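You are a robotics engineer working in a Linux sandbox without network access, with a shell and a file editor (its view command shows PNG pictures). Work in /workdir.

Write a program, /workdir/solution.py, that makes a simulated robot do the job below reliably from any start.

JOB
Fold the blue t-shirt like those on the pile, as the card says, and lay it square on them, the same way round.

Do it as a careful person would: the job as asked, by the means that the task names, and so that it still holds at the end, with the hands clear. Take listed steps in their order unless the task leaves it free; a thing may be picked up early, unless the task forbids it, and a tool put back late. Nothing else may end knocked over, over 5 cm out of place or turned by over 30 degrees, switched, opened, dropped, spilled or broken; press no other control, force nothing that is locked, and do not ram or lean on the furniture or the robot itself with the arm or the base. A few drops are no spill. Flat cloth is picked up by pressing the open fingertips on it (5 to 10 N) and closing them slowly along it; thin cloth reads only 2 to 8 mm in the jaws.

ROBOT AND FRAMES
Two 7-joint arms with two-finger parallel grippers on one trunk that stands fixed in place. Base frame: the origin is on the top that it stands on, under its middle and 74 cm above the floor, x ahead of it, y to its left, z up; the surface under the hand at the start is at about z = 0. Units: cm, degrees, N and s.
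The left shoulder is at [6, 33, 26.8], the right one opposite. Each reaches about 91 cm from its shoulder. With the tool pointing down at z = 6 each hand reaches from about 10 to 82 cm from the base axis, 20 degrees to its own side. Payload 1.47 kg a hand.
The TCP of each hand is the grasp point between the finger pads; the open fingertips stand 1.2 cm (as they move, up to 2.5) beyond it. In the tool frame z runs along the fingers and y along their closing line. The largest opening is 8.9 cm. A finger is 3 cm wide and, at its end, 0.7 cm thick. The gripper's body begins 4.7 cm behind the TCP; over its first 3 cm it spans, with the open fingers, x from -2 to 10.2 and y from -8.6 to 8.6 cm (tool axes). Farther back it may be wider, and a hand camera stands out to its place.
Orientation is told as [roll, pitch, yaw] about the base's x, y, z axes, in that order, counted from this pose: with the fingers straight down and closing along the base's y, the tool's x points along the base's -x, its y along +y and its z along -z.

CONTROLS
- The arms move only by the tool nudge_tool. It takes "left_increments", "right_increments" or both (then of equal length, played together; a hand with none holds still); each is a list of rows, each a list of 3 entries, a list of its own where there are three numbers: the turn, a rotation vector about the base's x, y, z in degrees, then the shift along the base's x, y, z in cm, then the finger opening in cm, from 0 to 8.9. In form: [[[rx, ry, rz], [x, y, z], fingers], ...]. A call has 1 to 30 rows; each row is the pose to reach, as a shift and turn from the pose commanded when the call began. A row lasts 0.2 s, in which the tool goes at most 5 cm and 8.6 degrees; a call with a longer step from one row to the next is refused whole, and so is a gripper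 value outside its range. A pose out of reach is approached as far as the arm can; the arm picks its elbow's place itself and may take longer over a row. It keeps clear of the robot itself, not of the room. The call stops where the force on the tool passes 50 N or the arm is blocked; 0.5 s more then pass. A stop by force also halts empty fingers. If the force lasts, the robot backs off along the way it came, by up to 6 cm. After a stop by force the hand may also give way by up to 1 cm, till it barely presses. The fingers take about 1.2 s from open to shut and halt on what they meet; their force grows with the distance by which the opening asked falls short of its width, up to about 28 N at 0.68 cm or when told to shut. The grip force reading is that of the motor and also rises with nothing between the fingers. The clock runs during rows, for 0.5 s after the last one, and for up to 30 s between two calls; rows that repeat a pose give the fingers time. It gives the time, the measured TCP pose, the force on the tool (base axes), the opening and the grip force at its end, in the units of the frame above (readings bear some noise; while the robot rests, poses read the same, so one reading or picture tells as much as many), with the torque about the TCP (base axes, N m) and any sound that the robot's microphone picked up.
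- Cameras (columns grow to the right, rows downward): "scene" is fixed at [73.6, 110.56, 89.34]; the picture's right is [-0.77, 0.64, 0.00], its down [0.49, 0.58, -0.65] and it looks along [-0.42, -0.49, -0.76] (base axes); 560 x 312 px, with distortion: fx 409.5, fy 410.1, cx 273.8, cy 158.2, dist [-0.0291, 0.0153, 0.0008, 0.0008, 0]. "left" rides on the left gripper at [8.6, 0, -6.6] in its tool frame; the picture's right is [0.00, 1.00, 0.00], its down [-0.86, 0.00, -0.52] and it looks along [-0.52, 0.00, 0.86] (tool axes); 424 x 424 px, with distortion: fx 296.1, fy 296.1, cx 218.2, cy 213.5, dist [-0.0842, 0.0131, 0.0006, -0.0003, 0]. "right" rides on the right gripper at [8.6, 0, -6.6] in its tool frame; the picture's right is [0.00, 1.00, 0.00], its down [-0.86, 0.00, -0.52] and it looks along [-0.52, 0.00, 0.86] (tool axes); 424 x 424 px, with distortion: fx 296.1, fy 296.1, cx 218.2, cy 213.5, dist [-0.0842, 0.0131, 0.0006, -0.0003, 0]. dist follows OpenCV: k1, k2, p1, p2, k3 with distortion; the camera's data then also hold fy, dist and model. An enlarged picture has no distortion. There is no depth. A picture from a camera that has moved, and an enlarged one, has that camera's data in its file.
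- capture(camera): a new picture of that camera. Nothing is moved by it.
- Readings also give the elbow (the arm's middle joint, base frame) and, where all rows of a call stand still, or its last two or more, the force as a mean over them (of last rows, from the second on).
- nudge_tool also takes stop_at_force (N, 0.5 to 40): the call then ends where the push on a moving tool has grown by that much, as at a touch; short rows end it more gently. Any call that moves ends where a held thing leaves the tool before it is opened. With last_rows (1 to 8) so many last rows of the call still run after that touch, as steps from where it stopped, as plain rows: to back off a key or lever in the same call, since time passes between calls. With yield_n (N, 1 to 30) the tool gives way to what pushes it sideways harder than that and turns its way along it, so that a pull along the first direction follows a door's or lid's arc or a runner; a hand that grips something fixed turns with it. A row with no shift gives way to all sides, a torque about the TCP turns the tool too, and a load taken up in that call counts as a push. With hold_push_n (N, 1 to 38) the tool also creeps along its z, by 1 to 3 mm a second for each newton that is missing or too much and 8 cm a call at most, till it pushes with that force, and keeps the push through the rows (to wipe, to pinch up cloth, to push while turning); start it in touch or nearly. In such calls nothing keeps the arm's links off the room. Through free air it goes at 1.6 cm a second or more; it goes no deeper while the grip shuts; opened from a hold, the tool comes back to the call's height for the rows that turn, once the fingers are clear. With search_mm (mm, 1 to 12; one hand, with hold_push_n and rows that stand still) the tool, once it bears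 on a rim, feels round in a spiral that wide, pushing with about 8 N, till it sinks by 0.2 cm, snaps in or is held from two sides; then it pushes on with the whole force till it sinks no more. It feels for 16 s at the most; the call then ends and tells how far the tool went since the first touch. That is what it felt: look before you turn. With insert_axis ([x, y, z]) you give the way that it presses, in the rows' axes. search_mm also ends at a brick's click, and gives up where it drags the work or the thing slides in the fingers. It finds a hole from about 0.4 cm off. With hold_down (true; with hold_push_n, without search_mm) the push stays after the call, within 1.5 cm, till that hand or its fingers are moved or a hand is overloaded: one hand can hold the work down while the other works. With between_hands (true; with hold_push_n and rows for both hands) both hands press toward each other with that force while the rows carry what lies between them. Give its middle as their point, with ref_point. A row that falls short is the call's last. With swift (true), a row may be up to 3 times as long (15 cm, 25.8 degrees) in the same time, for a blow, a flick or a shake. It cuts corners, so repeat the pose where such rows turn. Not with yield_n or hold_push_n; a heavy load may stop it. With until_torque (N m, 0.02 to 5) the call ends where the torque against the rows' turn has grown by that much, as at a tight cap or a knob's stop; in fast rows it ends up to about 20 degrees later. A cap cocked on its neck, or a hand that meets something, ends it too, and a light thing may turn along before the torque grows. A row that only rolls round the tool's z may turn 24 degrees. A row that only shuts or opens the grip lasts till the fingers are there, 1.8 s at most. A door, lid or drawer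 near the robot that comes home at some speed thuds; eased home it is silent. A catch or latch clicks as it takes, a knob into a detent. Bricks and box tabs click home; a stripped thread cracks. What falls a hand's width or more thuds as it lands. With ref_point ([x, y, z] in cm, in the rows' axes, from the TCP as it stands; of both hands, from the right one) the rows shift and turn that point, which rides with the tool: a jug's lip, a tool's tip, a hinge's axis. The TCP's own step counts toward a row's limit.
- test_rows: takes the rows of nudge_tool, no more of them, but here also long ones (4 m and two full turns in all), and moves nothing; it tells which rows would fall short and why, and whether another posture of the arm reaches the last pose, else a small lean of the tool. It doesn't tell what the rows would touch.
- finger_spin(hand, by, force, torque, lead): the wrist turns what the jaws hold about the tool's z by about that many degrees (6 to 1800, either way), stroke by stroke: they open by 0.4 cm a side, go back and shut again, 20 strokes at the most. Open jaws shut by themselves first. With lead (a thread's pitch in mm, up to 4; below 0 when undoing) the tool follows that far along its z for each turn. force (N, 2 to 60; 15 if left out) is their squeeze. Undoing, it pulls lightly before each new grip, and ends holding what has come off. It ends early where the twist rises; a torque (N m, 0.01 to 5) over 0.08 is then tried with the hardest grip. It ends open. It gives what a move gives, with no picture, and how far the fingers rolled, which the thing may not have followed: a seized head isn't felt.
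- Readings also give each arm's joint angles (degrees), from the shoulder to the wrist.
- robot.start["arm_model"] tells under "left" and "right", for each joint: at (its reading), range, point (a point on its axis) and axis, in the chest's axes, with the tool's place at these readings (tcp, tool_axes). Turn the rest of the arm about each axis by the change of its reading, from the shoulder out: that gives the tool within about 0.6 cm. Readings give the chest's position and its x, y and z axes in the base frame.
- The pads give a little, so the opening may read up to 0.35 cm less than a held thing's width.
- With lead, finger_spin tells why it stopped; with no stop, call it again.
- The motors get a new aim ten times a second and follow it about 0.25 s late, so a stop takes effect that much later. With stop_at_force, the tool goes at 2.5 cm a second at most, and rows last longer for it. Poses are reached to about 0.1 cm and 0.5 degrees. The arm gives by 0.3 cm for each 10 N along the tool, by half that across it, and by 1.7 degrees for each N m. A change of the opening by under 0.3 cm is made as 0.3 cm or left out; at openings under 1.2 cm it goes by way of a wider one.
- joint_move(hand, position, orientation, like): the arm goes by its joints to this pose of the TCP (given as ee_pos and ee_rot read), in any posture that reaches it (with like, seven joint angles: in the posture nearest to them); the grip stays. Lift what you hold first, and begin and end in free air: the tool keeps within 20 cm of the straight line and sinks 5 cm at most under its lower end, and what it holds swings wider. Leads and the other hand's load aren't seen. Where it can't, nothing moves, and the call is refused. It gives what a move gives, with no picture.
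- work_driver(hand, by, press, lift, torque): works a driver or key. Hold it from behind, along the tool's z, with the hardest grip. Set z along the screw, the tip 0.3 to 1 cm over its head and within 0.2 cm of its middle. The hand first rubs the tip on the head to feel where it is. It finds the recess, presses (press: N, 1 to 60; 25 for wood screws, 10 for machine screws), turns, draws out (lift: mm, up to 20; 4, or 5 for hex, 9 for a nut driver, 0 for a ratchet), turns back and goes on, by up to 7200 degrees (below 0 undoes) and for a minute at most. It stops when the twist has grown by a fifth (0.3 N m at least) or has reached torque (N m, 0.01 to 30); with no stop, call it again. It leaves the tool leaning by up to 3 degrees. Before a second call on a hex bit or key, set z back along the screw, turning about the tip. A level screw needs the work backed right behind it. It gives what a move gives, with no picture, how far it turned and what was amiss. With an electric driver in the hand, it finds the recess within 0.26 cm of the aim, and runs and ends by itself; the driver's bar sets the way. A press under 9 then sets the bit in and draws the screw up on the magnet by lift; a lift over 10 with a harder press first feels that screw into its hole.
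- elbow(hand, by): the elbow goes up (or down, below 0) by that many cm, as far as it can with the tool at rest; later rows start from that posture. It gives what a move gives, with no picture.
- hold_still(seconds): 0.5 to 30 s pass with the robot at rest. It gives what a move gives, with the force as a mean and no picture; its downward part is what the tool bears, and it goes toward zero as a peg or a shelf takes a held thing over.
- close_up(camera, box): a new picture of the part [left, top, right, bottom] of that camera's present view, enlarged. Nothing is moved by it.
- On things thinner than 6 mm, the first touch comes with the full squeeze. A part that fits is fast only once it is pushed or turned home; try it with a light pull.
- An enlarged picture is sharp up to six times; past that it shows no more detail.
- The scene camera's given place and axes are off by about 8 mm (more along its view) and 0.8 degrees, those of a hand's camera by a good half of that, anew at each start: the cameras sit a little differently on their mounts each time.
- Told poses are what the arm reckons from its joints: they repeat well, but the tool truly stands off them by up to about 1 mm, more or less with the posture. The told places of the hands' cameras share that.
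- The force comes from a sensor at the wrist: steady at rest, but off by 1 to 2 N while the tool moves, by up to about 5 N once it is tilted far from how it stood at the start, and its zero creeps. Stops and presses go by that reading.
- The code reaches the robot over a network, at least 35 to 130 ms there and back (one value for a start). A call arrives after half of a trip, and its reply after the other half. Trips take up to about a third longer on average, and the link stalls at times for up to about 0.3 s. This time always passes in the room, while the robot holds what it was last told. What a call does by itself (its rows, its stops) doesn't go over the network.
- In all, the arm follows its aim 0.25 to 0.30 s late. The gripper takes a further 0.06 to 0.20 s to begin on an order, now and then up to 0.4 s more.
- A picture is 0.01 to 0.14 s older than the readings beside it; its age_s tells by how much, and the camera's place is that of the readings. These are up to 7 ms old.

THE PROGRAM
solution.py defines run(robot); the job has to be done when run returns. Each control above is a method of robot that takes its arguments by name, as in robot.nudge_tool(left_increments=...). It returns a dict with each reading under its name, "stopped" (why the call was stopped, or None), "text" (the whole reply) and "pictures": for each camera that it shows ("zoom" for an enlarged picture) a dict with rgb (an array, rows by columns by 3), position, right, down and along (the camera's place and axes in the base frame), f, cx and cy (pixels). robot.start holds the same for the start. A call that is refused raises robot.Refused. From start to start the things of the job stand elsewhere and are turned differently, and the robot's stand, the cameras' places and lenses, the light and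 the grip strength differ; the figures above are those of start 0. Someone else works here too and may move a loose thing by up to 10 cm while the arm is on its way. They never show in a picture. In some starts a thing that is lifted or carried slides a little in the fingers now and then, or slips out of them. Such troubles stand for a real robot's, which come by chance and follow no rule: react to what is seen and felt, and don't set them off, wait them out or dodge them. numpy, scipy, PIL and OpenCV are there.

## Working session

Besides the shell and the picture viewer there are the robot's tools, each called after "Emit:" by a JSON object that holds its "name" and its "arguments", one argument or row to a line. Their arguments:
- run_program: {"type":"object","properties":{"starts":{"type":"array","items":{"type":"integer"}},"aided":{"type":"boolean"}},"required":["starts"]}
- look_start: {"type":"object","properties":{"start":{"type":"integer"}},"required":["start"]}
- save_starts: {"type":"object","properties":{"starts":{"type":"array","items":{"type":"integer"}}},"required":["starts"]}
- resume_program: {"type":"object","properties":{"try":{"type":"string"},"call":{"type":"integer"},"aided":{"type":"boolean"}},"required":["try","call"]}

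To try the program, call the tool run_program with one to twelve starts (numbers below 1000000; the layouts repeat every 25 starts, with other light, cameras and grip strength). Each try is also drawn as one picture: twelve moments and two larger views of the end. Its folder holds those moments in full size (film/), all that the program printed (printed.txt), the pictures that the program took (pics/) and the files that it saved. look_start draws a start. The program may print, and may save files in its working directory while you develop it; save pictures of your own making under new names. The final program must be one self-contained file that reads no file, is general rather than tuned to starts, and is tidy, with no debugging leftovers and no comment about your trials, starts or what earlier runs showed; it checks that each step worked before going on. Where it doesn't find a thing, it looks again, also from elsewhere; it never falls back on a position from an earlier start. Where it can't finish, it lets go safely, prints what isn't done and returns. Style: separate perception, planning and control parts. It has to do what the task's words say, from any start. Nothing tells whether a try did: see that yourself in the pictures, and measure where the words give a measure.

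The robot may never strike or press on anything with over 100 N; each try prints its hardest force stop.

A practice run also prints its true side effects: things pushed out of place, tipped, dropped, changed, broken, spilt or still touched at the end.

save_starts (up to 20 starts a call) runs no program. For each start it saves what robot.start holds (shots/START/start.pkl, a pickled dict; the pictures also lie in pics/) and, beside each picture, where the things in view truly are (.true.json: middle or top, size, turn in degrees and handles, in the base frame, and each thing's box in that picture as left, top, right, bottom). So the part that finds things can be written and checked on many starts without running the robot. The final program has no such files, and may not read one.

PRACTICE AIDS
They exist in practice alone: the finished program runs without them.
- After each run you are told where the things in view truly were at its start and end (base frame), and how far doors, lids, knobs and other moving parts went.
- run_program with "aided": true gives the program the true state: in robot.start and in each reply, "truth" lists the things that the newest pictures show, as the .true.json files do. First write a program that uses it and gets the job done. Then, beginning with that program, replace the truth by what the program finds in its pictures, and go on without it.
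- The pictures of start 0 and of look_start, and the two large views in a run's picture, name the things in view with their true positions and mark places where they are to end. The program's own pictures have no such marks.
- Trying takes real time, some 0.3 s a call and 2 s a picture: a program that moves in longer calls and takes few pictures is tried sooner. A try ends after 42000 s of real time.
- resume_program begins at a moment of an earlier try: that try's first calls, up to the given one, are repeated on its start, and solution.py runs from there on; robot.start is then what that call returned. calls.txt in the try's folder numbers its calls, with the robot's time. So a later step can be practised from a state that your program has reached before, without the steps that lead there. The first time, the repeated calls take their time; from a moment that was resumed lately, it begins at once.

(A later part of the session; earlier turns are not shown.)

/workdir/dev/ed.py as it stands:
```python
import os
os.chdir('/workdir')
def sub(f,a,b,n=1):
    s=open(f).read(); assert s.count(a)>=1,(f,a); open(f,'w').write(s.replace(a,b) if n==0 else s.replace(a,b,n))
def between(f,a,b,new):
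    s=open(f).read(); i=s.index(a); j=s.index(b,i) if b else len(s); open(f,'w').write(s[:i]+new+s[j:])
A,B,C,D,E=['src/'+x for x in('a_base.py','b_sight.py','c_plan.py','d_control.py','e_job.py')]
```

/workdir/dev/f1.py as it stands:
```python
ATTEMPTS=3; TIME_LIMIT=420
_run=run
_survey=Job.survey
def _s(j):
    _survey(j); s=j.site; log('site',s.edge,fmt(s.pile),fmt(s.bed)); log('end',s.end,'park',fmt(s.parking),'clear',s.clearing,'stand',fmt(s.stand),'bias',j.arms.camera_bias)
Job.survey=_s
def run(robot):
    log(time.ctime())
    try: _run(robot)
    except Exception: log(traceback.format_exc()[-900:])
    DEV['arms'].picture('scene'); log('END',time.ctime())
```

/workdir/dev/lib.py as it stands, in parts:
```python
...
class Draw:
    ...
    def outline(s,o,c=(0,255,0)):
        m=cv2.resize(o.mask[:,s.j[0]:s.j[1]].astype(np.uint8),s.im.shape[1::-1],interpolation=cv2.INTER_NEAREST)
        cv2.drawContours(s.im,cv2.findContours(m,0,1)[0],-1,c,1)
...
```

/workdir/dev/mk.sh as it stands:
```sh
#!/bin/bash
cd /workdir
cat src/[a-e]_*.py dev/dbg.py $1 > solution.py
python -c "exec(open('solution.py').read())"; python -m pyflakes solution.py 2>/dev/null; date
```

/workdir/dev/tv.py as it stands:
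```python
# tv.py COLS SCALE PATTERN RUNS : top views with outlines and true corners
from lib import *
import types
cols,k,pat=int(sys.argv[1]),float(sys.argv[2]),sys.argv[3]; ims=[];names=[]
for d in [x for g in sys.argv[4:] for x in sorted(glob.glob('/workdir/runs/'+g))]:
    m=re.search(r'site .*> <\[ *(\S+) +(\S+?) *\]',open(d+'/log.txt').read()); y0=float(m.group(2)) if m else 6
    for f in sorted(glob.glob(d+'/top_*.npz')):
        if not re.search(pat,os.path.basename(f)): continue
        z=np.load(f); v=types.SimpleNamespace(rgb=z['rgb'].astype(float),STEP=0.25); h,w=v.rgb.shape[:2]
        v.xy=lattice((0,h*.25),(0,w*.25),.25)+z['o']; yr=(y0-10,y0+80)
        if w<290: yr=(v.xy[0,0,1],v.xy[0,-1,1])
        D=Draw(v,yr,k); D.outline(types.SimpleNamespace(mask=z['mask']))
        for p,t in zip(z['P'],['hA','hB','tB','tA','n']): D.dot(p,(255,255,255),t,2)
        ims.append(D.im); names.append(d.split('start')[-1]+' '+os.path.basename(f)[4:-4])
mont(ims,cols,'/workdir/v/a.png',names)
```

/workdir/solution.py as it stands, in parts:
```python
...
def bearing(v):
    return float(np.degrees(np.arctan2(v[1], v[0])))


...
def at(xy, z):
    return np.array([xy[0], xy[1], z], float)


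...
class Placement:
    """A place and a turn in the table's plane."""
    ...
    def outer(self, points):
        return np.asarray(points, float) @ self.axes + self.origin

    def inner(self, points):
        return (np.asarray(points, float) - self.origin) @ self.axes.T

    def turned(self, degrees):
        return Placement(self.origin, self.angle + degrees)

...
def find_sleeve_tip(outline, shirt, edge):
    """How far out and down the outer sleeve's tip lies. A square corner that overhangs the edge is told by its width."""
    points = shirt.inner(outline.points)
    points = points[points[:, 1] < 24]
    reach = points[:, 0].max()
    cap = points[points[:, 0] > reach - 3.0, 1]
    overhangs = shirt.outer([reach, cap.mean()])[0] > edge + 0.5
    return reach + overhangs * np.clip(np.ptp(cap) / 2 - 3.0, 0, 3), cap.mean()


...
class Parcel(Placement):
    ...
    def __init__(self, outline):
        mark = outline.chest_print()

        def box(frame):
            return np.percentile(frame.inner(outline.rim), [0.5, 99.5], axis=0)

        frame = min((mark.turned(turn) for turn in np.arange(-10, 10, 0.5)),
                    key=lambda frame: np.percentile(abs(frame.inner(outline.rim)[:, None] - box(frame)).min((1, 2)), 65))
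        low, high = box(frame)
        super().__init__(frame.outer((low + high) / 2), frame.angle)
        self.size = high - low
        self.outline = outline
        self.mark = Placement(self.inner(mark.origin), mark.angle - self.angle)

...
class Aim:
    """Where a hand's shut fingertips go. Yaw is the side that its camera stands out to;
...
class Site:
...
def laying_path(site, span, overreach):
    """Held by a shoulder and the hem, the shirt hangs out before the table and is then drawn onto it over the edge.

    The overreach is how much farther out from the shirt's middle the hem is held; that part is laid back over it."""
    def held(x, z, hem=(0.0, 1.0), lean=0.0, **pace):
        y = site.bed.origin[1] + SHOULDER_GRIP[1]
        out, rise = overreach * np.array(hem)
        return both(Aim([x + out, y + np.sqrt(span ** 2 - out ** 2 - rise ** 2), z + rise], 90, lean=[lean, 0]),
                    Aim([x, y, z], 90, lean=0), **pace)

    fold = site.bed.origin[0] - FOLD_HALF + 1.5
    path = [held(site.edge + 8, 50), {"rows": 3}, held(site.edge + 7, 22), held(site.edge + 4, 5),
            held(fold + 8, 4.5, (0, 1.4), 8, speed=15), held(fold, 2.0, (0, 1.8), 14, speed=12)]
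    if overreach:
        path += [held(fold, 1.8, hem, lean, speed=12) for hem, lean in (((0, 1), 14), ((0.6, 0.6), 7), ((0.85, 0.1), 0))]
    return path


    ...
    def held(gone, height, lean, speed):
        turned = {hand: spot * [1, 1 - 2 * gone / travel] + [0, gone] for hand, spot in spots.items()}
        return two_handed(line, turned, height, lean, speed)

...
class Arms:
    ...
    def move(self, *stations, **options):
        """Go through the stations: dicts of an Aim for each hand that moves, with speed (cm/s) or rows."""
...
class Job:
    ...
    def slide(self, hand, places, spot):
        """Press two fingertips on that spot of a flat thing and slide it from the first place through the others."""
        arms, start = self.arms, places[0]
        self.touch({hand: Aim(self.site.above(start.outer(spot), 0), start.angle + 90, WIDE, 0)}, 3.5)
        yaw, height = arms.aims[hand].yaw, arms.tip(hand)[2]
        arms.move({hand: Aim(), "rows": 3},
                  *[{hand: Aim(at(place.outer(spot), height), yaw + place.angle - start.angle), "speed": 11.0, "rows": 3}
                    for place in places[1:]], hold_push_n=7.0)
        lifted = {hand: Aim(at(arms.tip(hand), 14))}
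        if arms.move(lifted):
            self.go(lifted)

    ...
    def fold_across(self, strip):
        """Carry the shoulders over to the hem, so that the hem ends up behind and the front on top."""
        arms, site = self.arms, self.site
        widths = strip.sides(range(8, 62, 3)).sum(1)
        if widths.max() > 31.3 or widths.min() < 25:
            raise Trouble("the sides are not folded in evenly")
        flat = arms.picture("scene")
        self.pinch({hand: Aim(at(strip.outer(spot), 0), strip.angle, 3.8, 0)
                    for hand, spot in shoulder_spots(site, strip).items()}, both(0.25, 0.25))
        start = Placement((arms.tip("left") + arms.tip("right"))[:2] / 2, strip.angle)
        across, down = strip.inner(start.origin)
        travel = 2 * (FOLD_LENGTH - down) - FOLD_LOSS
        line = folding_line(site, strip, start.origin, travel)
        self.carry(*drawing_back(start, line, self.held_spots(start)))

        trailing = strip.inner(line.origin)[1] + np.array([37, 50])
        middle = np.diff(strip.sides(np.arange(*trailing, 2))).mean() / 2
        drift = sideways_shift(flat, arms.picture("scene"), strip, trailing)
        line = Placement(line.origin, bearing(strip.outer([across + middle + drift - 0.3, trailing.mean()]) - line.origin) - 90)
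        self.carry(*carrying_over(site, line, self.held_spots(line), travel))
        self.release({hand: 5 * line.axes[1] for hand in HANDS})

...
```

```bash
cd /workdir; for n in 405 488 726 1169 1403; do sed -n ${n}p solution.py; done; cat > /tmp/x.py <<'E'
from ed import *
sub(B,'''"""How far out and down the outer sleeve's tip lies. A square corner that overhangs the edge is told by its width."""''','''"""How far out and down the outer sleeve's tip lies. If it overhangs the edge, its width there tells how far."""''')
sub(B,'''        frame = min((mark.turned(turn) for turn in np.arange(-10, 10, 0.5)),
                    key=lambda frame: np.percentile(abs(frame.inner(outline.rim)[:, None] - box(frame)).min((1, 2)), 65))
''','''        def misfit(frame):
            return np.percentile(abs(frame.inner(outline.rim)[:, None] - box(frame)).min((1, 2)), 65)

        frame = min((mark.turned(turn) for turn in np.arange(-10, 10, 0.5)), key=misfit)
''')
sub(C,'''        path += [held(fold, 1.8, hem, lean, speed=12) for hem, lean in (((0, 1), 14), ((0.6, 0.6), 7), ((0.85, 0.1), 0))]
''','''        arc = (((0, 1), 14), ((0.6, 0.6), 7), ((0.85, 0.1), 0))
        path += [held(fold, 1.8, hem, lean, speed=12) for hem, lean in arc]
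''')
sub(E,'''        arms.move({hand: Aim(), "rows": 3},
                  *[{hand: Aim(at(place.outer(spot), height), yaw + place.angle - start.angle), "speed": 11.0, "rows": 3}
                    for place in places[1:]], hold_push_n=7.0)
''','''        aims = [Aim(at(place.outer(spot), height), yaw + place.angle - start.angle) for place in places[1:]]
        arms.move(*[{hand: aim, "speed": 11.0, "rows": 3} for aim in (Aim(), *aims)], hold_push_n=7.0)
''')
sub(E,'''        line = Placement(line.origin, bearing(strip.outer([across + middle + drift - 0.3, trailing.mean()]) - line.origin) - 90)
''','''        landing = strip.outer([across + middle + drift - 0.3, trailing.mean()])
        line = Placement(line.origin, bearing(landing - line.origin) - 90)
''')
E
cd dev; PYTHONPATH=. python /tmp/x.py; cd ..; sed 's/ATTEMPTS=3; TIME_LIMIT=420/TIME_LIMIT=1000; FILM=()/' dev/f1.py > dev/f4.py; grep -n 'drape reach' dev/f3.py; sed -n 1,40p dev/f3.py
```

```text
    """How far out and down the outer sleeve's tip lies. A square corner that overhangs the edge is told by its width."""
                    key=lambda frame: np.percentile(abs(frame.inner(outline.rim)[:, None] - box(frame)).min((1, 2)), 65))
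        path += [held(fold, 1.8, hem, lean, speed=12) for hem, lean in (((0, 1), 14), ((0.6, 0.6), 7), ((0.85, 0.1), 0))]
                  *[{hand: Aim(at(place.outer(spot), height), yaw + place.angle - start.angle), "speed": 11.0, "rows": 3}
        line = Placement(line.origin, bearing(strip.outer([across + middle + drift - 0.3, trailing.mean()]) - line.origin) - 90)
11:def _dd(d,o,l,s): _di(d,o,l,s); log('  drape reach',round(d.reach),fmt(d.lowest),'hem',bool(d.hem),'L',bool(d.left_sleeve),'R',bool(d.right_sleeve))
ATTEMPTS=4; TIME_LIMIT=900; CAP=620
_run=run
_survey=Job.survey
class Cap(BaseException): pass
_c2=Arms.call
def _c3(s,name,**k):
    if s.state['clock']>CAP and name!='capture': raise Cap()
    return _c2(s,name,**k)
Arms.call=_c3
_di=Drape.__init__
def _dd(d,o,l,s): _di(d,o,l,s); log('  drape reach',round(d.reach),fmt(d.lowest),'hem',bool(d.hem),'L',bool(d.left_sleeve),'R',bool(d.right_sleeve))
Drape.__init__=_dd
_lay=Job.lay_out
def _l(j,*a):
    if DEV.pop('slip',0):
        log('LETGO'); j.arms.move({'right':Aim(opening=2)}); raise Trouble('test')
    return _lay(j,*a)
Job.lay_out=_l
def _s(j):
    _survey(j); s=j.site; log('site',s.edge,fmt(s.pile),fmt(s.bed)); log('end',s.end,'park',fmt(s.parking),'clear',s.clearing,'stand',fmt(s.stand),'bias',j.arms.camera_bias)
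    rng=np.random.default_rng(int(s.edge*1e4)); u=rng.random()
    if u<0.7:
        log('SHUFFLE')
        try:
            j.slide_pile(s.parking); o=j.look_at_heap(); p=o.rim[rng.integers(len(o.rim))]
            j.take_end(Corner(p,bearing(-o.inward(p)),120))
        except Trouble as e: log(e)
    else: DEV['slip']=1
Job.survey=_s
def run(robot):
    log(time.ctime())
    try: _run(robot)
    except Cap: log('CAP')
    except Exception: log(traceback.format_exc()[-900:])
    DEV['arms'].picture('scene'); log('END',time.ctime())
```

```bash
cd /workdir; sed -n 10,12p dev/f3.py >> dev/f4.py; dev/mk.sh dev/f4.py; for s in 13 23 1; do python dev/mock.py $s; tail -2 /tmp/mock/log.txt | cut -c1-150; grep -c '!!' /tmp/mock/log.txt; done
```

```text
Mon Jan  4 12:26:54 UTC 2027
#138 nudge real 0 t=369.8 | r [ 58.7 -14.9  35. ] F[0. 0. 0.] o8.9 q[26, 5, 11, 95, -1, 79, -141] 
END Mon Jan  4 12:26:56 2027
0
#121 nudge real 0 t=377.2 | r [ 36.8 -46.   35. ] F[0. 0. 0.] o8.9 q[27, 18, 13, 81, -4, 80, -139] 
END Mon Jan  4 12:26:58 2027
0
#138 nudge real 0 t=373.0 | r [ 58.5 -18.   35. ] F[0. 0. 0.] o8.9 q[35, -8, 5, 115, 0, 73, -139] 
END Mon Jan  4 12:27:00 2027
0
```

Emit:
{"name": "run_program", "arguments": {
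  "starts": [200,201,203,205,206,208,210,211,213,216,218,219]
}}

```text
start 200: the program ran to its end; ended at 448 s after 163 calls; force stops 0; side effects: none; picture: runs/036_start200/film.png
truly, at the start (base frame, cm): blue t-shirt middle [33.4, 38.8, 4.3], its own corners (two of the hem, then the upper outer ends) [[37.2, 39.0, 0.3], [40.5, 34.8, 0.2], [27.5, 32.5, 0.1], [27.4, 50.9, 0.1]], the middle of its top edge [33.6, 39.3, 0.9], 13% lying open; folded blue t-shirt middle [39.8, 71.0, 2.9], turned 85.0 degrees; folded blue t-shirt middle [38.2, 72.4, 0.9], turned 83.0 degrees
truly, at the end (base frame, cm): blue t-shirt middle [40.6, 70.8, 5.1], its own corners (two of the hem, then the upper outer ends) [[29.6, 64.1, 5.6], [29.5, 74.4, 5.2], [36.4, 80.7, 4.8], [31.0, 60.4, 4.9]], the middle of its top edge [22.3, 70.3, 4.1], 31% lying open

start 201: the program ran to its end; ended at 447 s after 162 calls; force stops 0; side effects: none; picture: runs/036_start201/film.png
truly, at the start (base frame, cm): blue t-shirt middle [35.7, 6.8, 4.3], its own corners (two of the hem, then the upper outer ends) [[37.7, 3.7, 0.3], [35.7, -1.3, 0.2], [27.2, 8.9, 0.1], [43.2, 18.0, 0.1]], the middle of its top edge [36.2, 6.9, 0.9], 14% lying open; folding card middle [33.6, 55.8, 10.7], turned 41.0 degrees; folded blue t-shirt middle [58.9, 29.1, 2.9], turned 49.0 degrees; folded blue t-shirt middle [57.9, 30.5, 0.9], turned 47.0 degrees
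truly, at the end (base frame, cm): blue t-shirt middle [59.7, 28.5, 5.1], its own corners (two of the hem, then the upper outer ends) [[45.9, 31.9, 4.7], [55.7, 42.8, 5.2], [56.9, 35.2, 5.2], [56.0, 35.1, 6.0]], the middle of its top edge [45.9, 40.4, 4.1], 30% lying open

start 203: the program ran to its end; ended at 1057 s after 369 calls; force stops 0; side effects: none; picture: runs/036_start203/film.png
truly, at the start (base frame, cm): blue t-shirt middle [40.8, 15.6, 4.3], its own corners (two of the hem, then the upper outer ends) [[44.0, 13.6, 0.3], [44.2, 8.2, 0.2], [32.2, 14.0, 0.1], [43.0, 28.9, 0.1]], the middle of its top edge [41.3, 15.9, 0.9], 13% lying open; folded blue t-shirt middle [71.0, 42.1, 2.9], turned 47.0 degrees; folding card middle [52.9, 70.4, 10.7], turned 44.0 degrees; folded blue t-shirt middle [70.2, 43.7, 0.9], turned 45.0 degrees
truly, at the end (base frame, cm): blue t-shirt middle [72.3, 41.1, 5.1], its own corners (two of the hem, then the upper outer ends) [[59.2, 41.0, 4.8], [67.0, 53.7, 5.1], [67.0, 46.0, 4.4], [65.5, 47.0, 6.2]], the middle of its top edge [57.9, 52.4, 4.1], 31% lying open
Attempt 1 failed: the shirt is not folded neatly and to size.
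Attempt 2 failed: the shirt does not lie square on the pile.
Not done: the shirt does not lie neatly folded on the pile (time is up).

start 205: the program ran to its end; ended at 446 s after 164 calls; force stops 0; side effects: none; picture: runs/036_start205/film.png
truly, at the start (base frame, cm): blue t-shirt middle [22.1, 2.1, 4.3], its own corners (two of the hem, then the upper outer ends) [[25.5, 0.5, 0.3], [26.4, -4.8, 0.2], [13.8, -0.5, 0.1], [22.7, 15.6, 0.1]], the middle of its top edge [22.6, 2.5, 0.9], 13% lying open; folded blue t-shirt middle [53.7, 28.6, 2.9], turned 43.0 degrees; folded blue t-shirt middle [53.3, 30.6, 0.9], turned 40.0 degrees; folding card middle [31.1, 53.6, 10.7], turned 48.0 degrees
truly, at the end (base frame, cm): blue t-shirt middle [56.3, 26.2, 5.0], its own corners (two of the hem, then the upper outer ends) [[41.6, 26.6, 4.9], [50.8, 35.4, 4.6], [58.0, 36.6, 4.9], [44.8, 25.3, 5.1]], the middle of its top edge [43.7, 39.4, 4.1], 32% lying open

start 206: the program ran to its end; ended at 1060 s after 380 calls; force stops 0; side effects: none; picture: runs/036_start206/film.png
truly, at the start (base frame, cm): blue t-shirt middle [23.1, 7.8, 4.3], its own corners (two of the hem, then the upper outer ends) [[25.6, 5.0, 0.3], [24.2, -0.2, 0.2], [14.4, 8.7, 0.1], [29.0, 20.0, 0.1]], the middle of its top edge [23.6, 8.0, 0.9], 13% lying open; folding card middle [26.0, 57.7, 10.7], turned 49.0 degrees; folded blue t-shirt middle [51.2, 28.9, 2.9], turned 48.0 degrees; folded blue t-shirt middle [50.3, 30.4, 0.9], turned 45.0 degrees
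truly, at the end (base frame, cm): blue t-shirt middle [24.2, -4.2, 4.0], its own corners (two of the hem, then the upper outer ends) [[28.7, 4.3, 1.2], [34.7, 1.6, 0.2], [19.2, -5.9, 1.0], [27.9, -1.9, 2.1]], the middle of its top edge [29.7, -1.3, 3.9], 13% lying open
Attempt 1 failed: the shirt does not lie square on the pile.
Attempt 2 failed: the left hand does not get there.
Attempt 3 failed: the left hand does not get there.
Attempt 4 failed: stopped in row 11 (right hand): the arm was blocked (hand on the other arm); the commanded pose is now the measured one.
Attempt 5 failed: stopped in row 11 (right hand): the arm was blocked (hand on the other arm); the commanded pose is now the measured one.
Attempt 6 failed: the left hand does not get there.
Attempt 7 failed: the left hand does not get there.
Attempt 8 failed: the left hand does not get there.
Attempt 9 failed: the left hand does not get there.
Attempt 10 failed: the left hand does not get there.
Attempt 11 failed: the left hand does not get there.
Not done: the shirt does not lie neatly folded on the pile (time is up).

start 208: the program ran to its end; ended at 488 s after 169 calls; force stops 0; side effects: none; picture: runs/036_start208/film.png
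truly, at the start (base frame, cm): blue t-shirt middle [37.7, 9.1, 4.3], its own corners (two of the hem, then the upper outer ends) [[40.8, 7.0, 0.3], [41.0, 1.7, 0.2], [29.1, 7.5, 0.1], [40.0, 22.3, 0.1]], the middle of its top edge [38.1, 9.3, 0.9], 13% lying open; folded blue t-shirt middle [55.5, 31.5, 2.9], turned 48.0 degrees; folded blue t-shirt middle [54.5, 33.0, 0.9], turned 46.0 degrees; folding card middle [39.9, 62.4, 10.7], turned 46.0 degrees
truly, at the end (base frame, cm): blue t-shirt middle [54.3, 32.9, 5.0], its own corners (two of the hem, then the upper outer ends) [[38.3, 33.5, 4.9], [45.0, 42.9, 4.9], [56.6, 41.1, 4.9], [51.6, 39.1, 6.0]], the middle of its top edge [39.2, 42.4, 4.1], 29% lying open

start 210: the program ran to its end; ended at 1118 s after 396 calls; force stops 0; side effects: none; picture: runs/036_start210/film.png
truly, at the start (base frame, cm): blue t-shirt middle [23.8, 4.9, 4.3], its own corners (two of the hem, then the upper outer ends) [[26.2, 2.0, 0.3], [24.8, -3.2, 0.2], [15.1, 5.9, 0.1], [29.9, 16.9, 0.1]], the middle of its top edge [24.3, 5.0, 0.9], 13% lying open; folded blue t-shirt middle [51.8, 23.5, 2.9], turned 46.0 degrees; folded blue t-shirt middle [51.0, 25.2, 0.9], turned 43.0 degrees; folding card middle [33.1, 51.6, 10.7], turned 50.0 degrees
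truly, at the end (base frame, cm): blue t-shirt middle [54.7, 21.7, 5.2], its own corners (two of the hem, then the upper outer ends) [[40.5, 25.9, 4.6], [47.9, 32.8, 4.9], [59.0, 31.6, 5.6], [45.2, 22.6, 5.2]], the middle of its top edge [42.8, 34.8, 4.1], 29% lying open
Attempt 1 failed: the shirt slipped out while it was spread.
Attempt 2 failed: the fingers get no hold of the cloth.
Attempt 3 failed: the shirt is not folded neatly and to size.

start 211: the program ran to its end; ended at 462 s after 166 calls; force stops 0; side effects: none; picture: runs/036_start211/film.png
truly, at the start (base frame, cm): blue t-shirt middle [31.3, 28.4, 4.3], its own corners (two of the hem, then the upper outer ends) [[35.0, 29.0, 0.3], [38.7, 25.1, 0.2], [25.9, 21.5, 0.1], [24.2, 39.8, 0.1]], the middle of its top edge [31.4, 28.9, 0.9], 13% lying open; folded blue t-shirt middle [28.7, 64.9, 2.9], turned 90.0 degrees; folded blue t-shirt middle [27.0, 65.7, 0.9], turned 87.0 degrees
truly, at the end (base frame, cm): blue t-shirt middle [30.6, 65.0, 5.3], its own corners (two of the hem, then the upper outer ends) [[19.4, 59.4, 4.8], [18.2, 69.4, 5.5], [27.4, 76.6, 5.5], [22.2, 55.6, 6.1]], the middle of its top edge [12.5, 65.4, 4.1], 29% lying open

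start 213: the program ran to its end; ended at 463 s after 175 calls; force stops 0; side effects: none; picture: runs/036_start213/film.png
truly, at the start (base frame, cm): blue t-shirt middle [23.1, 12.2, 4.3], its own corners (two of the hem, then the upper outer ends) [[26.0, 9.7, 0.2], [25.2, 4.4, 0.2], [14.4, 12.1, 0.1], [27.7, 24.9, 0.1]], the middle of its top edge [23.7, 12.4, 0.9], 13% lying open; folded blue t-shirt middle [55.2, 37.7, 2.9], turned 51.0 degrees; folding card middle [32.1, 62.2, 10.7], turned 40.0 degrees; folded blue t-shirt middle [54.0, 38.9, 0.9], turned 48.0 degrees
truly, at the end (base frame, cm): blue t-shirt middle [56.7, 38.0, 5.1], its own corners (two of the hem, then the upper outer ends) [[42.5, 38.5, 4.3], [50.2, 49.9, 5.3], [55.4, 47.5, 4.9], [52.8, 44.2, 6.4]], the middle of its top edge [42.7, 49.4, 4.1], 29% lying open

start 216: the program ran to its end; ended at 1072 s after 384 calls; force stops 0; side effects: none; picture: runs/036_start216/film.png
truly, at the start (base frame, cm): blue t-shirt middle [36.7, 9.2, 4.3], its own corners (two of the hem, then the upper outer ends) [[39.8, 7.0, 0.3], [39.6, 1.6, 0.2], [28.1, 8.2, 0.1], [39.9, 22.3, 0.1]], the middle of its top edge [37.2, 9.5, 0.9], 13% lying open; folded blue t-shirt middle [62.4, 32.7, 2.9], turned 47.0 degrees; folding card middle [46.5, 62.1, 10.7], turned 45.0 degrees; folded blue t-shirt middle [61.5, 34.3, 0.9], turned 45.0 degrees
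truly, at the end (base frame, cm): blue t-shirt middle [27.6, -7.4, 3.0], its own corners (two of the hem, then the upper outer ends) [[13.3, -24.5, 0.2], [23.9, -22.7, 0.8], [24.9, -0.3, 0.1], [18.3, -8.1, 3.8]], the middle of its top edge [29.3, 8.5, 4.4], 18% lying open; folding card middle [46.5, 62.1, 10.7], turned 45.0 degrees
Attempt 1 failed: the left hand has no room to look.
Attempt 2 failed: the left hand has no room to look.
Attempt 3 failed: the shirt does not lie square on the pile.
Attempt 4 failed: the left hand does not get there.
Attempt 5 failed: the left hand does not get there.
Not done: the shirt does not lie neatly folded on the pile (time is up).

start 218: the program ran to its end; ended at 436 s after 157 calls; force stops 0; side effects: none; picture: runs/036_start218/film.png
truly, at the start (base frame, cm): blue t-shirt middle [44.4, 13.6, 4.3], its own corners (two of the hem, then the upper outer ends) [[47.2, 11.1, 0.4], [46.6, 5.7, 0.2], [35.7, 13.3, 0.1], [48.7, 26.4, 0.1]], the middle of its top edge [44.9, 13.8, 0.9], 14% lying open; folding card middle [44.6, 62.7, 10.7], turned 48.0 degrees
truly, at the end (base frame, cm): blue t-shirt middle [69.2, 41.6, 5.0], its own corners (two of the hem, then the upper outer ends) [[56.3, 42.0, 4.9], [63.8, 50.5, 4.5], [68.5, 51.7, 4.9], [64.6, 48.5, 6.4]], the middle of its top edge [54.7, 52.7, 4.1], 30% lying open; folding card middle [44.6, 62.7, 10.7], turned 48.0 degrees

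start 219: the program ran to its end; ended at 425 s after 151 calls; force stops 0; side effects: none; picture: runs/036_start219/film.png
truly, at the start (base frame, cm): blue t-shirt middle [36.5, 19.7, 4.3], its own corners (two of the hem, then the upper outer ends) [[39.0, 16.9, 0.3], [37.6, 11.7, 0.2], [27.9, 20.6, 0.1], [42.5, 31.8, 0.1]], the middle of its top edge [37.1, 19.9, 0.9], 13% lying open; folding card middle [47.3, 79.3, 10.7], turned 46.0 degrees
truly, at the end (base frame, cm): blue t-shirt middle [70.4, 51.5, 5.0], its own corners (two of the hem, then the upper outer ends) [[55.1, 54.7, 5.3], [62.1, 62.9, 5.6], [64.5, 57.1, 4.5], [67.8, 58.4, 5.8]], the middle of its top edge [57.5, 63.5, 4.1], 30% lying open
```

```bash
cd /workdir; mkdir -p keep/036; for s in 203 206 210 216; do cp -r runs/036_start$s/pics keep/036/p$s; cp -r runs/036_start$s/film keep/036/f$s; done; python dev/sum.py '036_*' | cut -c1-900; python dev/tv.py 7 1.3 'check' '036_*'; cat dev/ov.py
```

```text
036/200 tailR 71 r24L 67 r22H 77 r26L 65 LAYc@212 62 LAY@252 ACROSS@310 [36.9 29.4] b0.5 STACK TIDY@422
036/201 tailR 64 r28HR 72 r23L 62 LAYc@168 62 LAY@215 ACROSS@285 [35.9 29. ] b0.5 STACK TIDY@424
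036/203 tailR 72 r24L 63 r22HL 73 r26L 63 LAYc@219 61 LAY@261 60 LAYc@298 61 LAY@336 ACROSS@408 [34.7 29.9] b1.9 !!the shirt is not folded neatly and to size')@445 tailR 67 r10 69 r32L 61 r24 tailR 63 r14 tailR 73 r22R 67 r22H 73 r25L 63 LAYc@790 61 LAY@831 ACROSS@902 [35.4 27.7] b0.5 STACK !!the shirt does not lie square on the pile')@1034 TIDY@1034
036/205 tailR 63 r31H 78 r24L 65 LAYc@176 60 LAY@213 ACROSS@279 [36.9 29. ] b0.5 STACK TIDY@425
036/206 tailR 56 r20 tailR 71 r23L 67 r21H 75 r24L 63 LAYc@282 64 LAY@322 64 LAYc@363 61 LAY@407 ACROSS@473 [35.4 30.6] b1.0 STACK !!the shirt does not lie square on the pile')@608 tailR !!the left hand does not get there')@718 tailR !!the left hand does not get there')@752 tailR !!stopped in row 11 (right hand): the arm was blocke@786 tailR !!stopped in row 11 (right hand): the arm was blocke@819 tailR !!the left hand does not get there')@854 tailR !!the left hand does not get there')@886 tailR !!the left hand does not get there')@919 tailR !!the left hand does not get there')@951 tailR !!the left hand does not get there')@983 tailR !!the left hand does not get there')@1016 TIDY@1016
036/208 tailR 73 r22L 65 r20H 73 r22L 60 LAYc@211 63 LAY@253 ACROSS@328 [35.4 29.1] b1.2 STACK TIDY@468
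036/210 tailR 61 r29HR 79 r24L 64 LAYc@174 !!the shirt slipped out while it was spread')@214 tailL 62 r25L !!the fingers get no hold of the cloth')@288 tailL 70 r15 tailR 67 r24R 68 r20HR 77 r23L 64 LAYc@493 60 LAY@532 ACROSS@601 [36.6 28.6] b1.9 !!the shirt is not folded neatly and to size')@634 tailR 40 r18 tailR 74 r17R 57 r28H 77 r24L 64 LAYc@869 61 LAY@907 ACROSS@975 [36.3 28.7] b0.9 STACK TIDY@1098
036/211 tailR 71 r25L 69 r21H 73 r24L 63 LAYc@201 61 LAY@241 ACROSS@309 [35.8 27.5] b0.4 STACK TIDY@435
036/213 tailR 60 r26HL 67 r24L 61 LAYc@182 63 LAYc@224 61 LAY@263 ACROSS@324 [36.4 29.3] b0.5 STACK TIDY@443
036/216 tailR 69 r28HR 75 r24L 63 LAYc@176 62 LAY@216 ACROSS@287 #115 REFUSED joint_move was refused: it  !!the left hand has no room to look')@311 !!the left hand has no room to look')@324 tailR 35 r8 46 r35 tailR 74 r20R 70 r20HL 75 r22L 62 LAYc@635 64 LAYc@679 63 LAY@716 ACROSS@785 [36.6 28.5] b0.2 STACK !!the shirt does not lie square on the pile')@921 !!the left hand does not get there')@997 !!the left hand does not get there')@1023 TIDY@1023
036/218 tailR 68 r27HR 76 r26L 62 LAYc@163 62 LAY@204 ACROSS@274 [37.1 28.1] b0.8 STACK TIDY@414
036/219 tailR 67 r26H 76 r23L 63 LAYc@177 62 LAY@216 ACROSS@286 [35.3 30.7] b1.2 STACK TIDY@400
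# ov.py RUNGLOB : parcel before, bare pile, stack, with true pile rectangle
from sh import *
ims=[];names=[]
def rect(p,h): return p.outer(np.array(h)*[[1,1],[1,-1],[-1,-1],[-1,1],[1,1]])
for d in [x for g in sys.argv[1:] for x in sorted(glob.glob('/workdir/runs/'+g))]:
    fs=sorted(glob.glob(d+'/top_*.npz')); L=open(d+'/log.txt').read()
    for i,f in enumerate(fs):
        if 'check_stack' not in f: continue
        n=int(os.path.basename(f).split('_')[1]); T=L[:L.index(f'#{n} pic')]
        m=re.findall(r'PILE \[ *(\S+) +(\S+?) *\] (\S+)',T)[-1]; true=Placement([float(m[0]),float(m[1])],float(m[2]))
        st,P=outline_of(f); bare,_=outline_of(fs[i-1]); po,P0=outline_of(fs[i-2]); parcel=Parcel(po); pl=parcel.placed_on(bare,st)
        print(d[-7:],'placed',true.inner(pl.origin),round(pl.angle-true.angle,1),'size',parcel.size)
        # rigid fit of true points
        A=P0[:,:2];B=P[:,:2]; print('   pts before',parcel.inner(A).ravel()); print('   moved     ',(true.inner(B)-parcel.inner(A)).ravel())
        for o,nm in((bare,'bare'),(st,'stack')):
            print('  ',nm,'-y',np.array([o.extent(true,-90,x) for x in(-13,0,15)]),'+y',np.array([o.extent(true,90,-x) for x in(-13,0,15)]),'+x',np.array([o.extent(true,0,y) for y in(-11,0,11)]),'-x',np.array([o.extent(true,180,-y) for y in(-12,-7.5,0,7.5,12)]))
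            y=o.view.xy[0,0,1]; D=Draw(o.view,(y+3,y+49),1.8); D.line(rect(true,[18.6,14.3]),(0,255,255))
            if nm=='stack': D.line(rect(pl,parcel.size/2))
            ims.append(D.im[40:]); names.append(d[-2:]+nm)
mont(ims,4,'/workdir/v/a.png',names)
```

View /workdir/v/a.png

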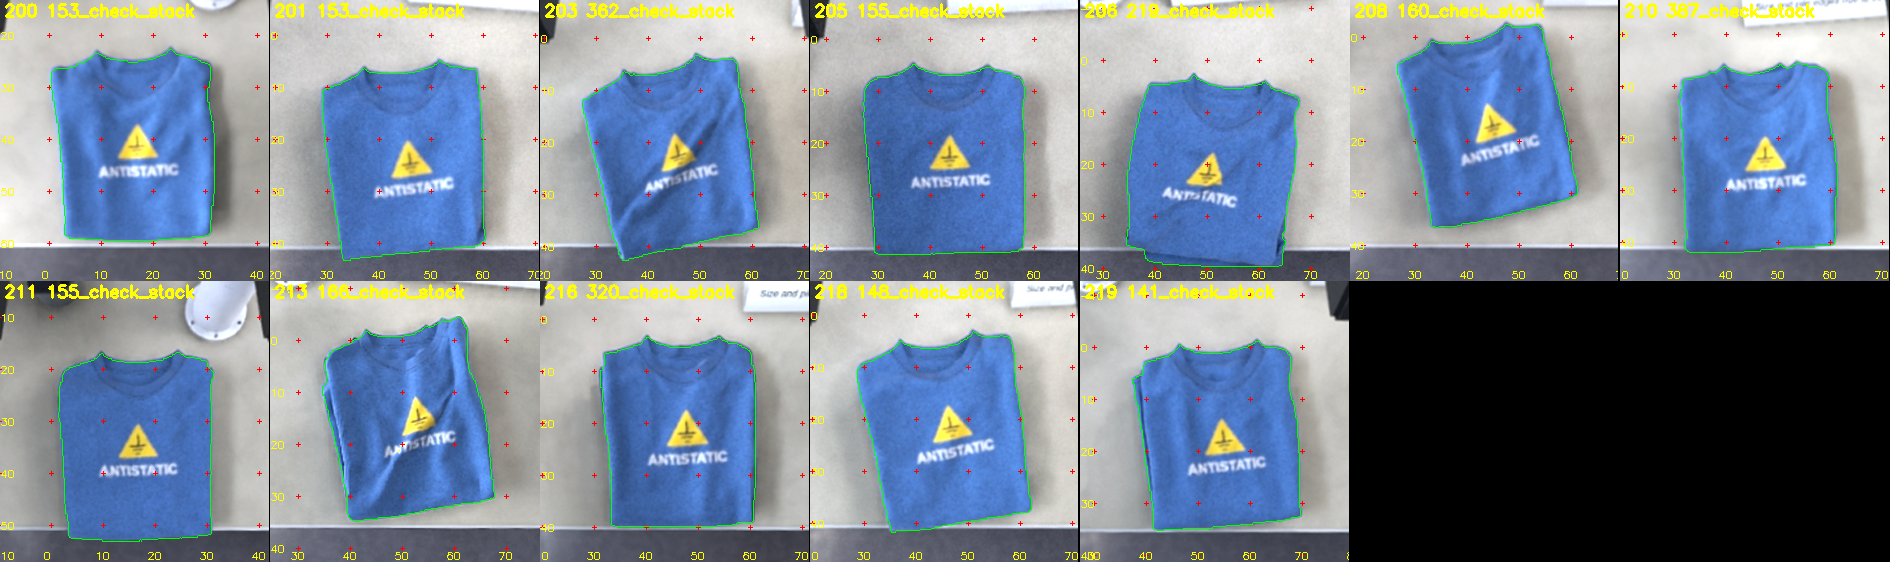

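```bash
cd /workdir; cat dev/lg.sh; sed -n '/>> check_stack/,$p' runs/036_start206/log.txt | cut -c1-260 | head -90
```

```text
#!/bin/bash
sed -e 's/ q\[[^]]*\]//g' -e 's/stopped in row \([0-9]*\) (\([a-z]*\) hand): the force on the tool changed.*/TOUCH/' -e 's/  */ /g' -e 's/\[ /[/g' -e 's/ \]/]/g' -e 's/nudge real/n/' /workdir/runs/$1/log.txt | cut -c1-${2:-200}
>> check_stack (<[19.5 15.7] -3.4 [35.1 30.7]> )
#218 nudge real 3 t=608.2 | l [21.6 51.7 52. ] F[ 0.1 -0.5 -0.5] o8.84 q[25, -3, -16, 72, 9, 96, -33] | r [ 58.4 -15.2  35.1] F[ 0.6 -0.4 -0.5] o8.84 q[-15, -32, -14, 121, -8, 90, -28] 
#219 pic left
  = placed_on <[21.  50.7] -6.5 >
!! check_stack Trouble('the shirt does not lie square on the pile')
!! attempt Trouble('the shirt does not lie square on the pile')
>> attempt ()
>> pick_up ()
>> put_down ()
#220 nudge real 1 t=611.0 | l [ 3.  69.7 46.1] F[-0.2 -0.1 -0.4] o8.87 q[6, 10, -30, 62, 5, 109, -21] 
#221 nudge real 1 t=612.9 | r [ 58.4 -15.3  35. ] F[ 0.8 -0.2 -0.3] o8.87 q[-15, -32, -15, 121, -8, 90, -28] 
>> take_off_pile ()
#222 nudge real 1 t=614.9 | l [21.6 51.7 52. ] F[ 0.1 -0.2 -0.6] o8.87 q[22, -3, -13, 72, 9, 96, -33] | r [ 58.4 -15.3  35. ] F[ 0.3 -0.3 -0.1] o8.87 q[-15, -32, -15, 120, -7, 90, -28] 
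#223 pic left
>> pinch (l:Aim([ 9.6 51.9  3.9] y-1))
#224 nudge real 5 t=618.8 | l [ 9.7 51.9  6.1] F[ 0.3 -0.1 -0.2] o4.48 q[23, -3, -19, 147, -1, 36, -40] 
#225 nudge real 15 t=620.7 | l [ 9.7 52.   4.3] F[-0.2 -0.8  2.4] o4.52 q[23, 0, -19, 147, 0, 32, -41] stopped in row 6 (left hand): the force on the tool changed by as much as was asked; the commanded pose now li
#226 nudge real 65 t=626.5 | l [ 9.7 52.   4.3] F[ 0.3 -0.5  4.5] o0.32 q[23, 0, -19, 148, -1, 32, -40] 
>> put_down ()
#227 nudge real 19 t=628.4 | r [ 58.4 -15.3  35. ] F[ 0.8 -0.5 -0.3] o8.87 q[-15, -32, -15, 121, -8, 90, -28] 
#228 nudge real 57 t=635.9 | l [15.5  0.2 72.4] F[-0.8 -0.5 -1.1] o0.32 q[40, -10, 23, 54, 24, 91, 26] 
#229 nudge real 48 t=642.5 | l [16.1 30.6  9.8] F[ 0.1 -0.1 -0.3] o0.29 q[29, -13, 11, 149, 3, 43, -9] 
#230 nudge real 10 t=643.3 | l [16.2 31.9  5.7] F[ 0.1  0.1 -0.4] o0.29 q[27, -7, 10, 151, 2, 35, -10] 
#231 nudge real 24 t=647.4 | l [ 3.2 69.8 46. ] F[ 0.2 -0.4 -0.2] o8.87 q[0, 10, -21, 61, 4, 109, -20] 
>> slide_pile (<[17.1 92.2] 0.0 >)
#232 nudge real 2 t=650.4 | l [21.7 51.6 49.9] F[ 0.1 -0.3 -0.4] o8.87 q[14, -6, -5, 79, 9, 92, -34] | r [ 58.3 -15.3  35.1] F[ 0.6 -0.4 -0.2] o8.87 q[-15, -32, -15, 121, -8, 90, -28] 
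#233 pic left
  = find_pile <[21.6 51.6] -1.0 >
>> slide (left (<[21.6 51.6] -1.0 > <[17.1 92.2] 0.0 >) (-0.5 -3))
#234 nudge real 2 t=655.0 | l [21.  48.7  6.1] F[ 0.4 -0.1 -0.5] o8.87 q[11, 8, 6, 132, -1, 39, 63] 
#235 nudge real 6 t=657.5 | l [21.1 48.7  2.6] F[ 0.3 -0.1 -0.5] o8.87 q[11, 14, 5, 132, -2, 33, 63] stopped in row 9 (left hand): the force on the tool changed by as much as was asked; the commanded pose now li
#236 nudge real 21 t=662.5 | l [16.5 89.2  2.2] F[-0.2 -4.1  6.2] o9.0 q[-14, 60, -1, 54, 1, 63, 29] 
#237 nudge real 2 t=664.6 | l [16.5 89.2 13.4] F[ 0.2 -0.1 -0.5] o8.87 q[-14, 49, -1, 56, 1, 68, 29] 
#238 nudge real 3 t=669.6 | l [17.1 92.2 50.1] F[ 0.1 -1.  -0.9] o8.87 q[-35, 26, 21, 55, 10, 56, -71] | r [ 58.5 -15.3  35. ] F[ 0.6 -0.2 -0.3] o8.87 q[-15, -32, -15, 121, -8, 90, -28] 
#239 pic left
#240 nudge real 1 t=672.2 | l [17.1 74.3 57.9] F[ 0.1 -0.8 -0.5] o8.87 q[-33, 10, 22, 55, 12, 82, -58] | r [ 58.4 -15.3  35.1] F[ 0.6 -0.3 -0.3] o8.87 q[-15, -32, -15, 121, -8, 90, -28] 
#241 pic left
  = find_pile <[17.4 91.9] -1.8 >
#242 nudge real 1 t=674.4 | l [16.4 47.8 55.9] F[-0.3  0.1 -0.5] o8.87 q[-27, -6, 25, 65, 22, 111, -36] | r [ 58.4 -15.3  35. ] F[ 0.9 -0.6 -0.4] o8.87 q[-15, -32, -15, 121, -8, 90, -28] 
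#243 joint real 2 t=677.1 | l [16.4 47.7 56. ] F[-0.1 -0.1 -0.3] o8.87 q[23, -6, -18, 66, 15, 109, -32] 
#244 pic left
#245 nudge real 1 t=679.3 | l [15.4 19.7 46. ] F[-0.3 -0.3 -0.3] o8.87 q[31, -35, 16, 109, 9, 86, 3] | r [ 58.4 -15.3  35. ] F[ 0.7 -0.3 -0.3] o8.87 q[-15, -32, -15, 121, -8, 90, -28] 
#246 pic left
  = loose_end <[27.4 33.5] -10.8 69>
>> take_end (<[27.4 33.5] -10.8 69>)
#247 nudge real 2 t=682.5 | l [ 3.1 69.8 46.1] F[ 0.2  0.2 -0.5] o8.87 q[4, 10, -28, 61, 5, 109, -20] 
>> pinch (r:Aim([25.6 33.8  0. ] y79))
#248 nudge real 17 t=687.5 | r [25.6 33.8  2.3] F[0.6 0.1 0.2] o4.03 q[20, 29, 28, 113, -20, 42, 27] 
#249 nudge real 21 t=689.4 | r [25.6 33.9  0.6] F[ 0.6 -0.   2.6] o4.03 q[21, 31, 27, 113, -22, 40, 28] stopped in row 6 (right hand): the force on the tool changed by as much as was asked; the commanded pose now l
#250 nudge real 29 t=691.6 | r [25.5 34.   0.7] F[ 0.7 -0.3  5.6] o0.72 q[21, 31, 27, 113, -22, 40, 28] 
>> take_tail (right)
#251 nudge real 21 t=693.5 | r [21.5 39.4 21.6] F[ 1.  -0.4 -1.2] o0.68 q[26, 26, 32, 83, -14, 74, 25] 
#252 nudge real 62 t=700.5 | l [ 3.1 69.7 46. ] F[ 0.4  0.1 -0.5] o8.87 q[4, 10, -27, 62, 5, 108, -20] | r [19.1 28.8 63. ] F[-0.4 -0.2 -1.2] o0.65 q[22, 0, 33, 53, 0, 95, 10] 
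#253 nudge real 25 t=703.3 | l [ 3.1 69.7 46. ] F[ 0.4  0.1 -0.7] o8.87 q[4, 10, -27, 62, 4, 108, -20] | r [20.2 15.  48.1] F[ 0.6 -0.1 -1.5] o0.65 q[15, -17, 30, 84, 9, 110, 2] 
#254 nudge real 19 t=705.3 | l [16.5 47.7 56.1] F[-0.1 -0.1 -0.7] o8.87 q[17, -6, -13, 66, 16, 109, -33] 
#255 pic left
  = tail_end <[19.2  6. ] 141.5 121>
#256 nudge real 61 t=712.3 | l [ 3.1 69.7 45.9] F[ 0.3 -0.  -0.7] o8.87 q[2, 10, -25, 62, 4, 108, -20] | r [19.6 24.3 38.9] F[ 0.6  0.1 -1.7] o0.65 q[15, -6, 36, 91, 3, 93, 7] 
#257 nudge real 15 t=713.8 | l [ 3.1 69.7 45.9] F[ 0.3  0.1 -0.6] o8.87 q[2, 10, -25, 62, 4, 108, -20] | r [20.4 15.  29. ] F[ 1.  -0.3 -0.9] o0.65 q[17, -30, 30, 126, 15, 80, -3] 
#258 nudge real 19 t=716.1 | l [16.4 47.7 56. ] F[-0.1 -0.1 -1.1] o8.87 q[15, -6, -11, 66, 16, 109, -32] 
#259 pic left
  = tail_end <[24.7 28. ] 99.9 130>
>> pinch (l:Aim([25.  26.1  0. ] y10))
#260 nudge real 22 t=718.9 | l [23.7 29.2 20. ] F[ 0.6  0.1 -0.9] o4.45 q[26, -10, 15, 128, 4, 58, 2]  left hand out of reach, approached as far as the arm can: row 10 (row 10: the arm would meet the other arm; short by 2.5 cm and 1.0 degrees)
!! pinch Trouble('the left hand does not get there')
!! take_tail Trouble('the left hand does not get there')
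!! pick_up Trouble('the left hand does not get there')
!! attempt Trouble('the left hand does not get there')
>> attempt ()
>> pick_up ()
#261 nudge real 37 t=723.3 | l [ 3.3 69.7 46. ] F[ 0.5  0.1 -0.7] o8.87 q[-2, 9, -18, 62, 3, 108, -19] 
>> take_tail (right)
#262 nudge real 19 t=725.6 | r [19.  29.9 29. ] F[ 1.  -0.3 -1. ] o0.65 q[14, 4, 42, 98, -3, 77, 12] 
#263 nudge real 56 t=733.0 | l [ 3.  69.8 46. ] F[ 0.4  0.2 -0.7] o8.87 q[-2, 9, -18, 62, 3, 108, -19] | r [18.4 35.9 70.2] F[ 0.2 -0.4 -0.8] o0.65 q[16, 2, 40, 53, -3, 74, 10] 
#264 nudge real 31 t=736.5 | l [ 3.  69.8 46. ] F[ 0.4  0.1 -0.8] o8.87 q[-2, 9, -18, 62, 3, 108, -19] | r [20.4 15.1 48.1] F[ 0.3 -0.3 -1.5] o0.65 q[8, -18, 34, 84, 10, 110, 0] 
#265 nudge real 19 t=738.7 | l [16.5 47.7 56.1] F[-0.1 -0.1 -0.4] o8.87 q[8, -5, -5, 65, 17, 109, -33] 
#266 pic left
  = tail_end <[24.2 12.5] 107.7 112>
#267 nudge real 56 t=745.5 | l [ 3.2 69.8 45.9] F[ 0.4 -0.  -0.5] o8.87 q[-3, 9, -17, 62, 3, 108, -19] | r [19.5 24.2 38.8] F[ 0.5 -0.6 -1.1] o0.65 q[9, -7, 42, 92, 4, 92, 6] 
#268 nudge real 12 t=746.9 | l [ 3.1 69.8 45.9] F[ 0.4 -0.  -0.6] o8.87 q[-3, 9, -17, 62, 3, 108, -19] | r [20.4 15.  29. ] F[ 0.6 -0.6 -1. ] o0.65 q[12, -32, 34, 126, 17, 81, -6] 
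#269 nudge real 24 t=749.8 | l [16.4 47.8 56. ] F[-0.1 -0.4 -0.4] o8.87 q[7, -5, -4, 65, 17, 109, -33] 
#270 pic left
  = tail_end <[23.9 28. ] 98.7 125>
>> pinch (l:Aim([24.2 26.1  0. ] y9))
#271 nudge real 22 t=752.6 | l [23.2 29.  19.9] F[ 0.4 -0.1 -0.7] o4.45 q[19, -11, 21, 129, 6, 58, 0]  left hand out of reach, approached as far as the arm can: row 10 (row 10: the arm would meet the other arm; short by 2.3 cm and 1.0 degrees)
!! pinch Trouble('the left hand does not get there')
!! take_tail Trouble('the left hand does not get there')
!! pick_up Trouble('the left hand does not get there')
!! attempt Trouble('the left hand does not get there')
>> attempt ()
```

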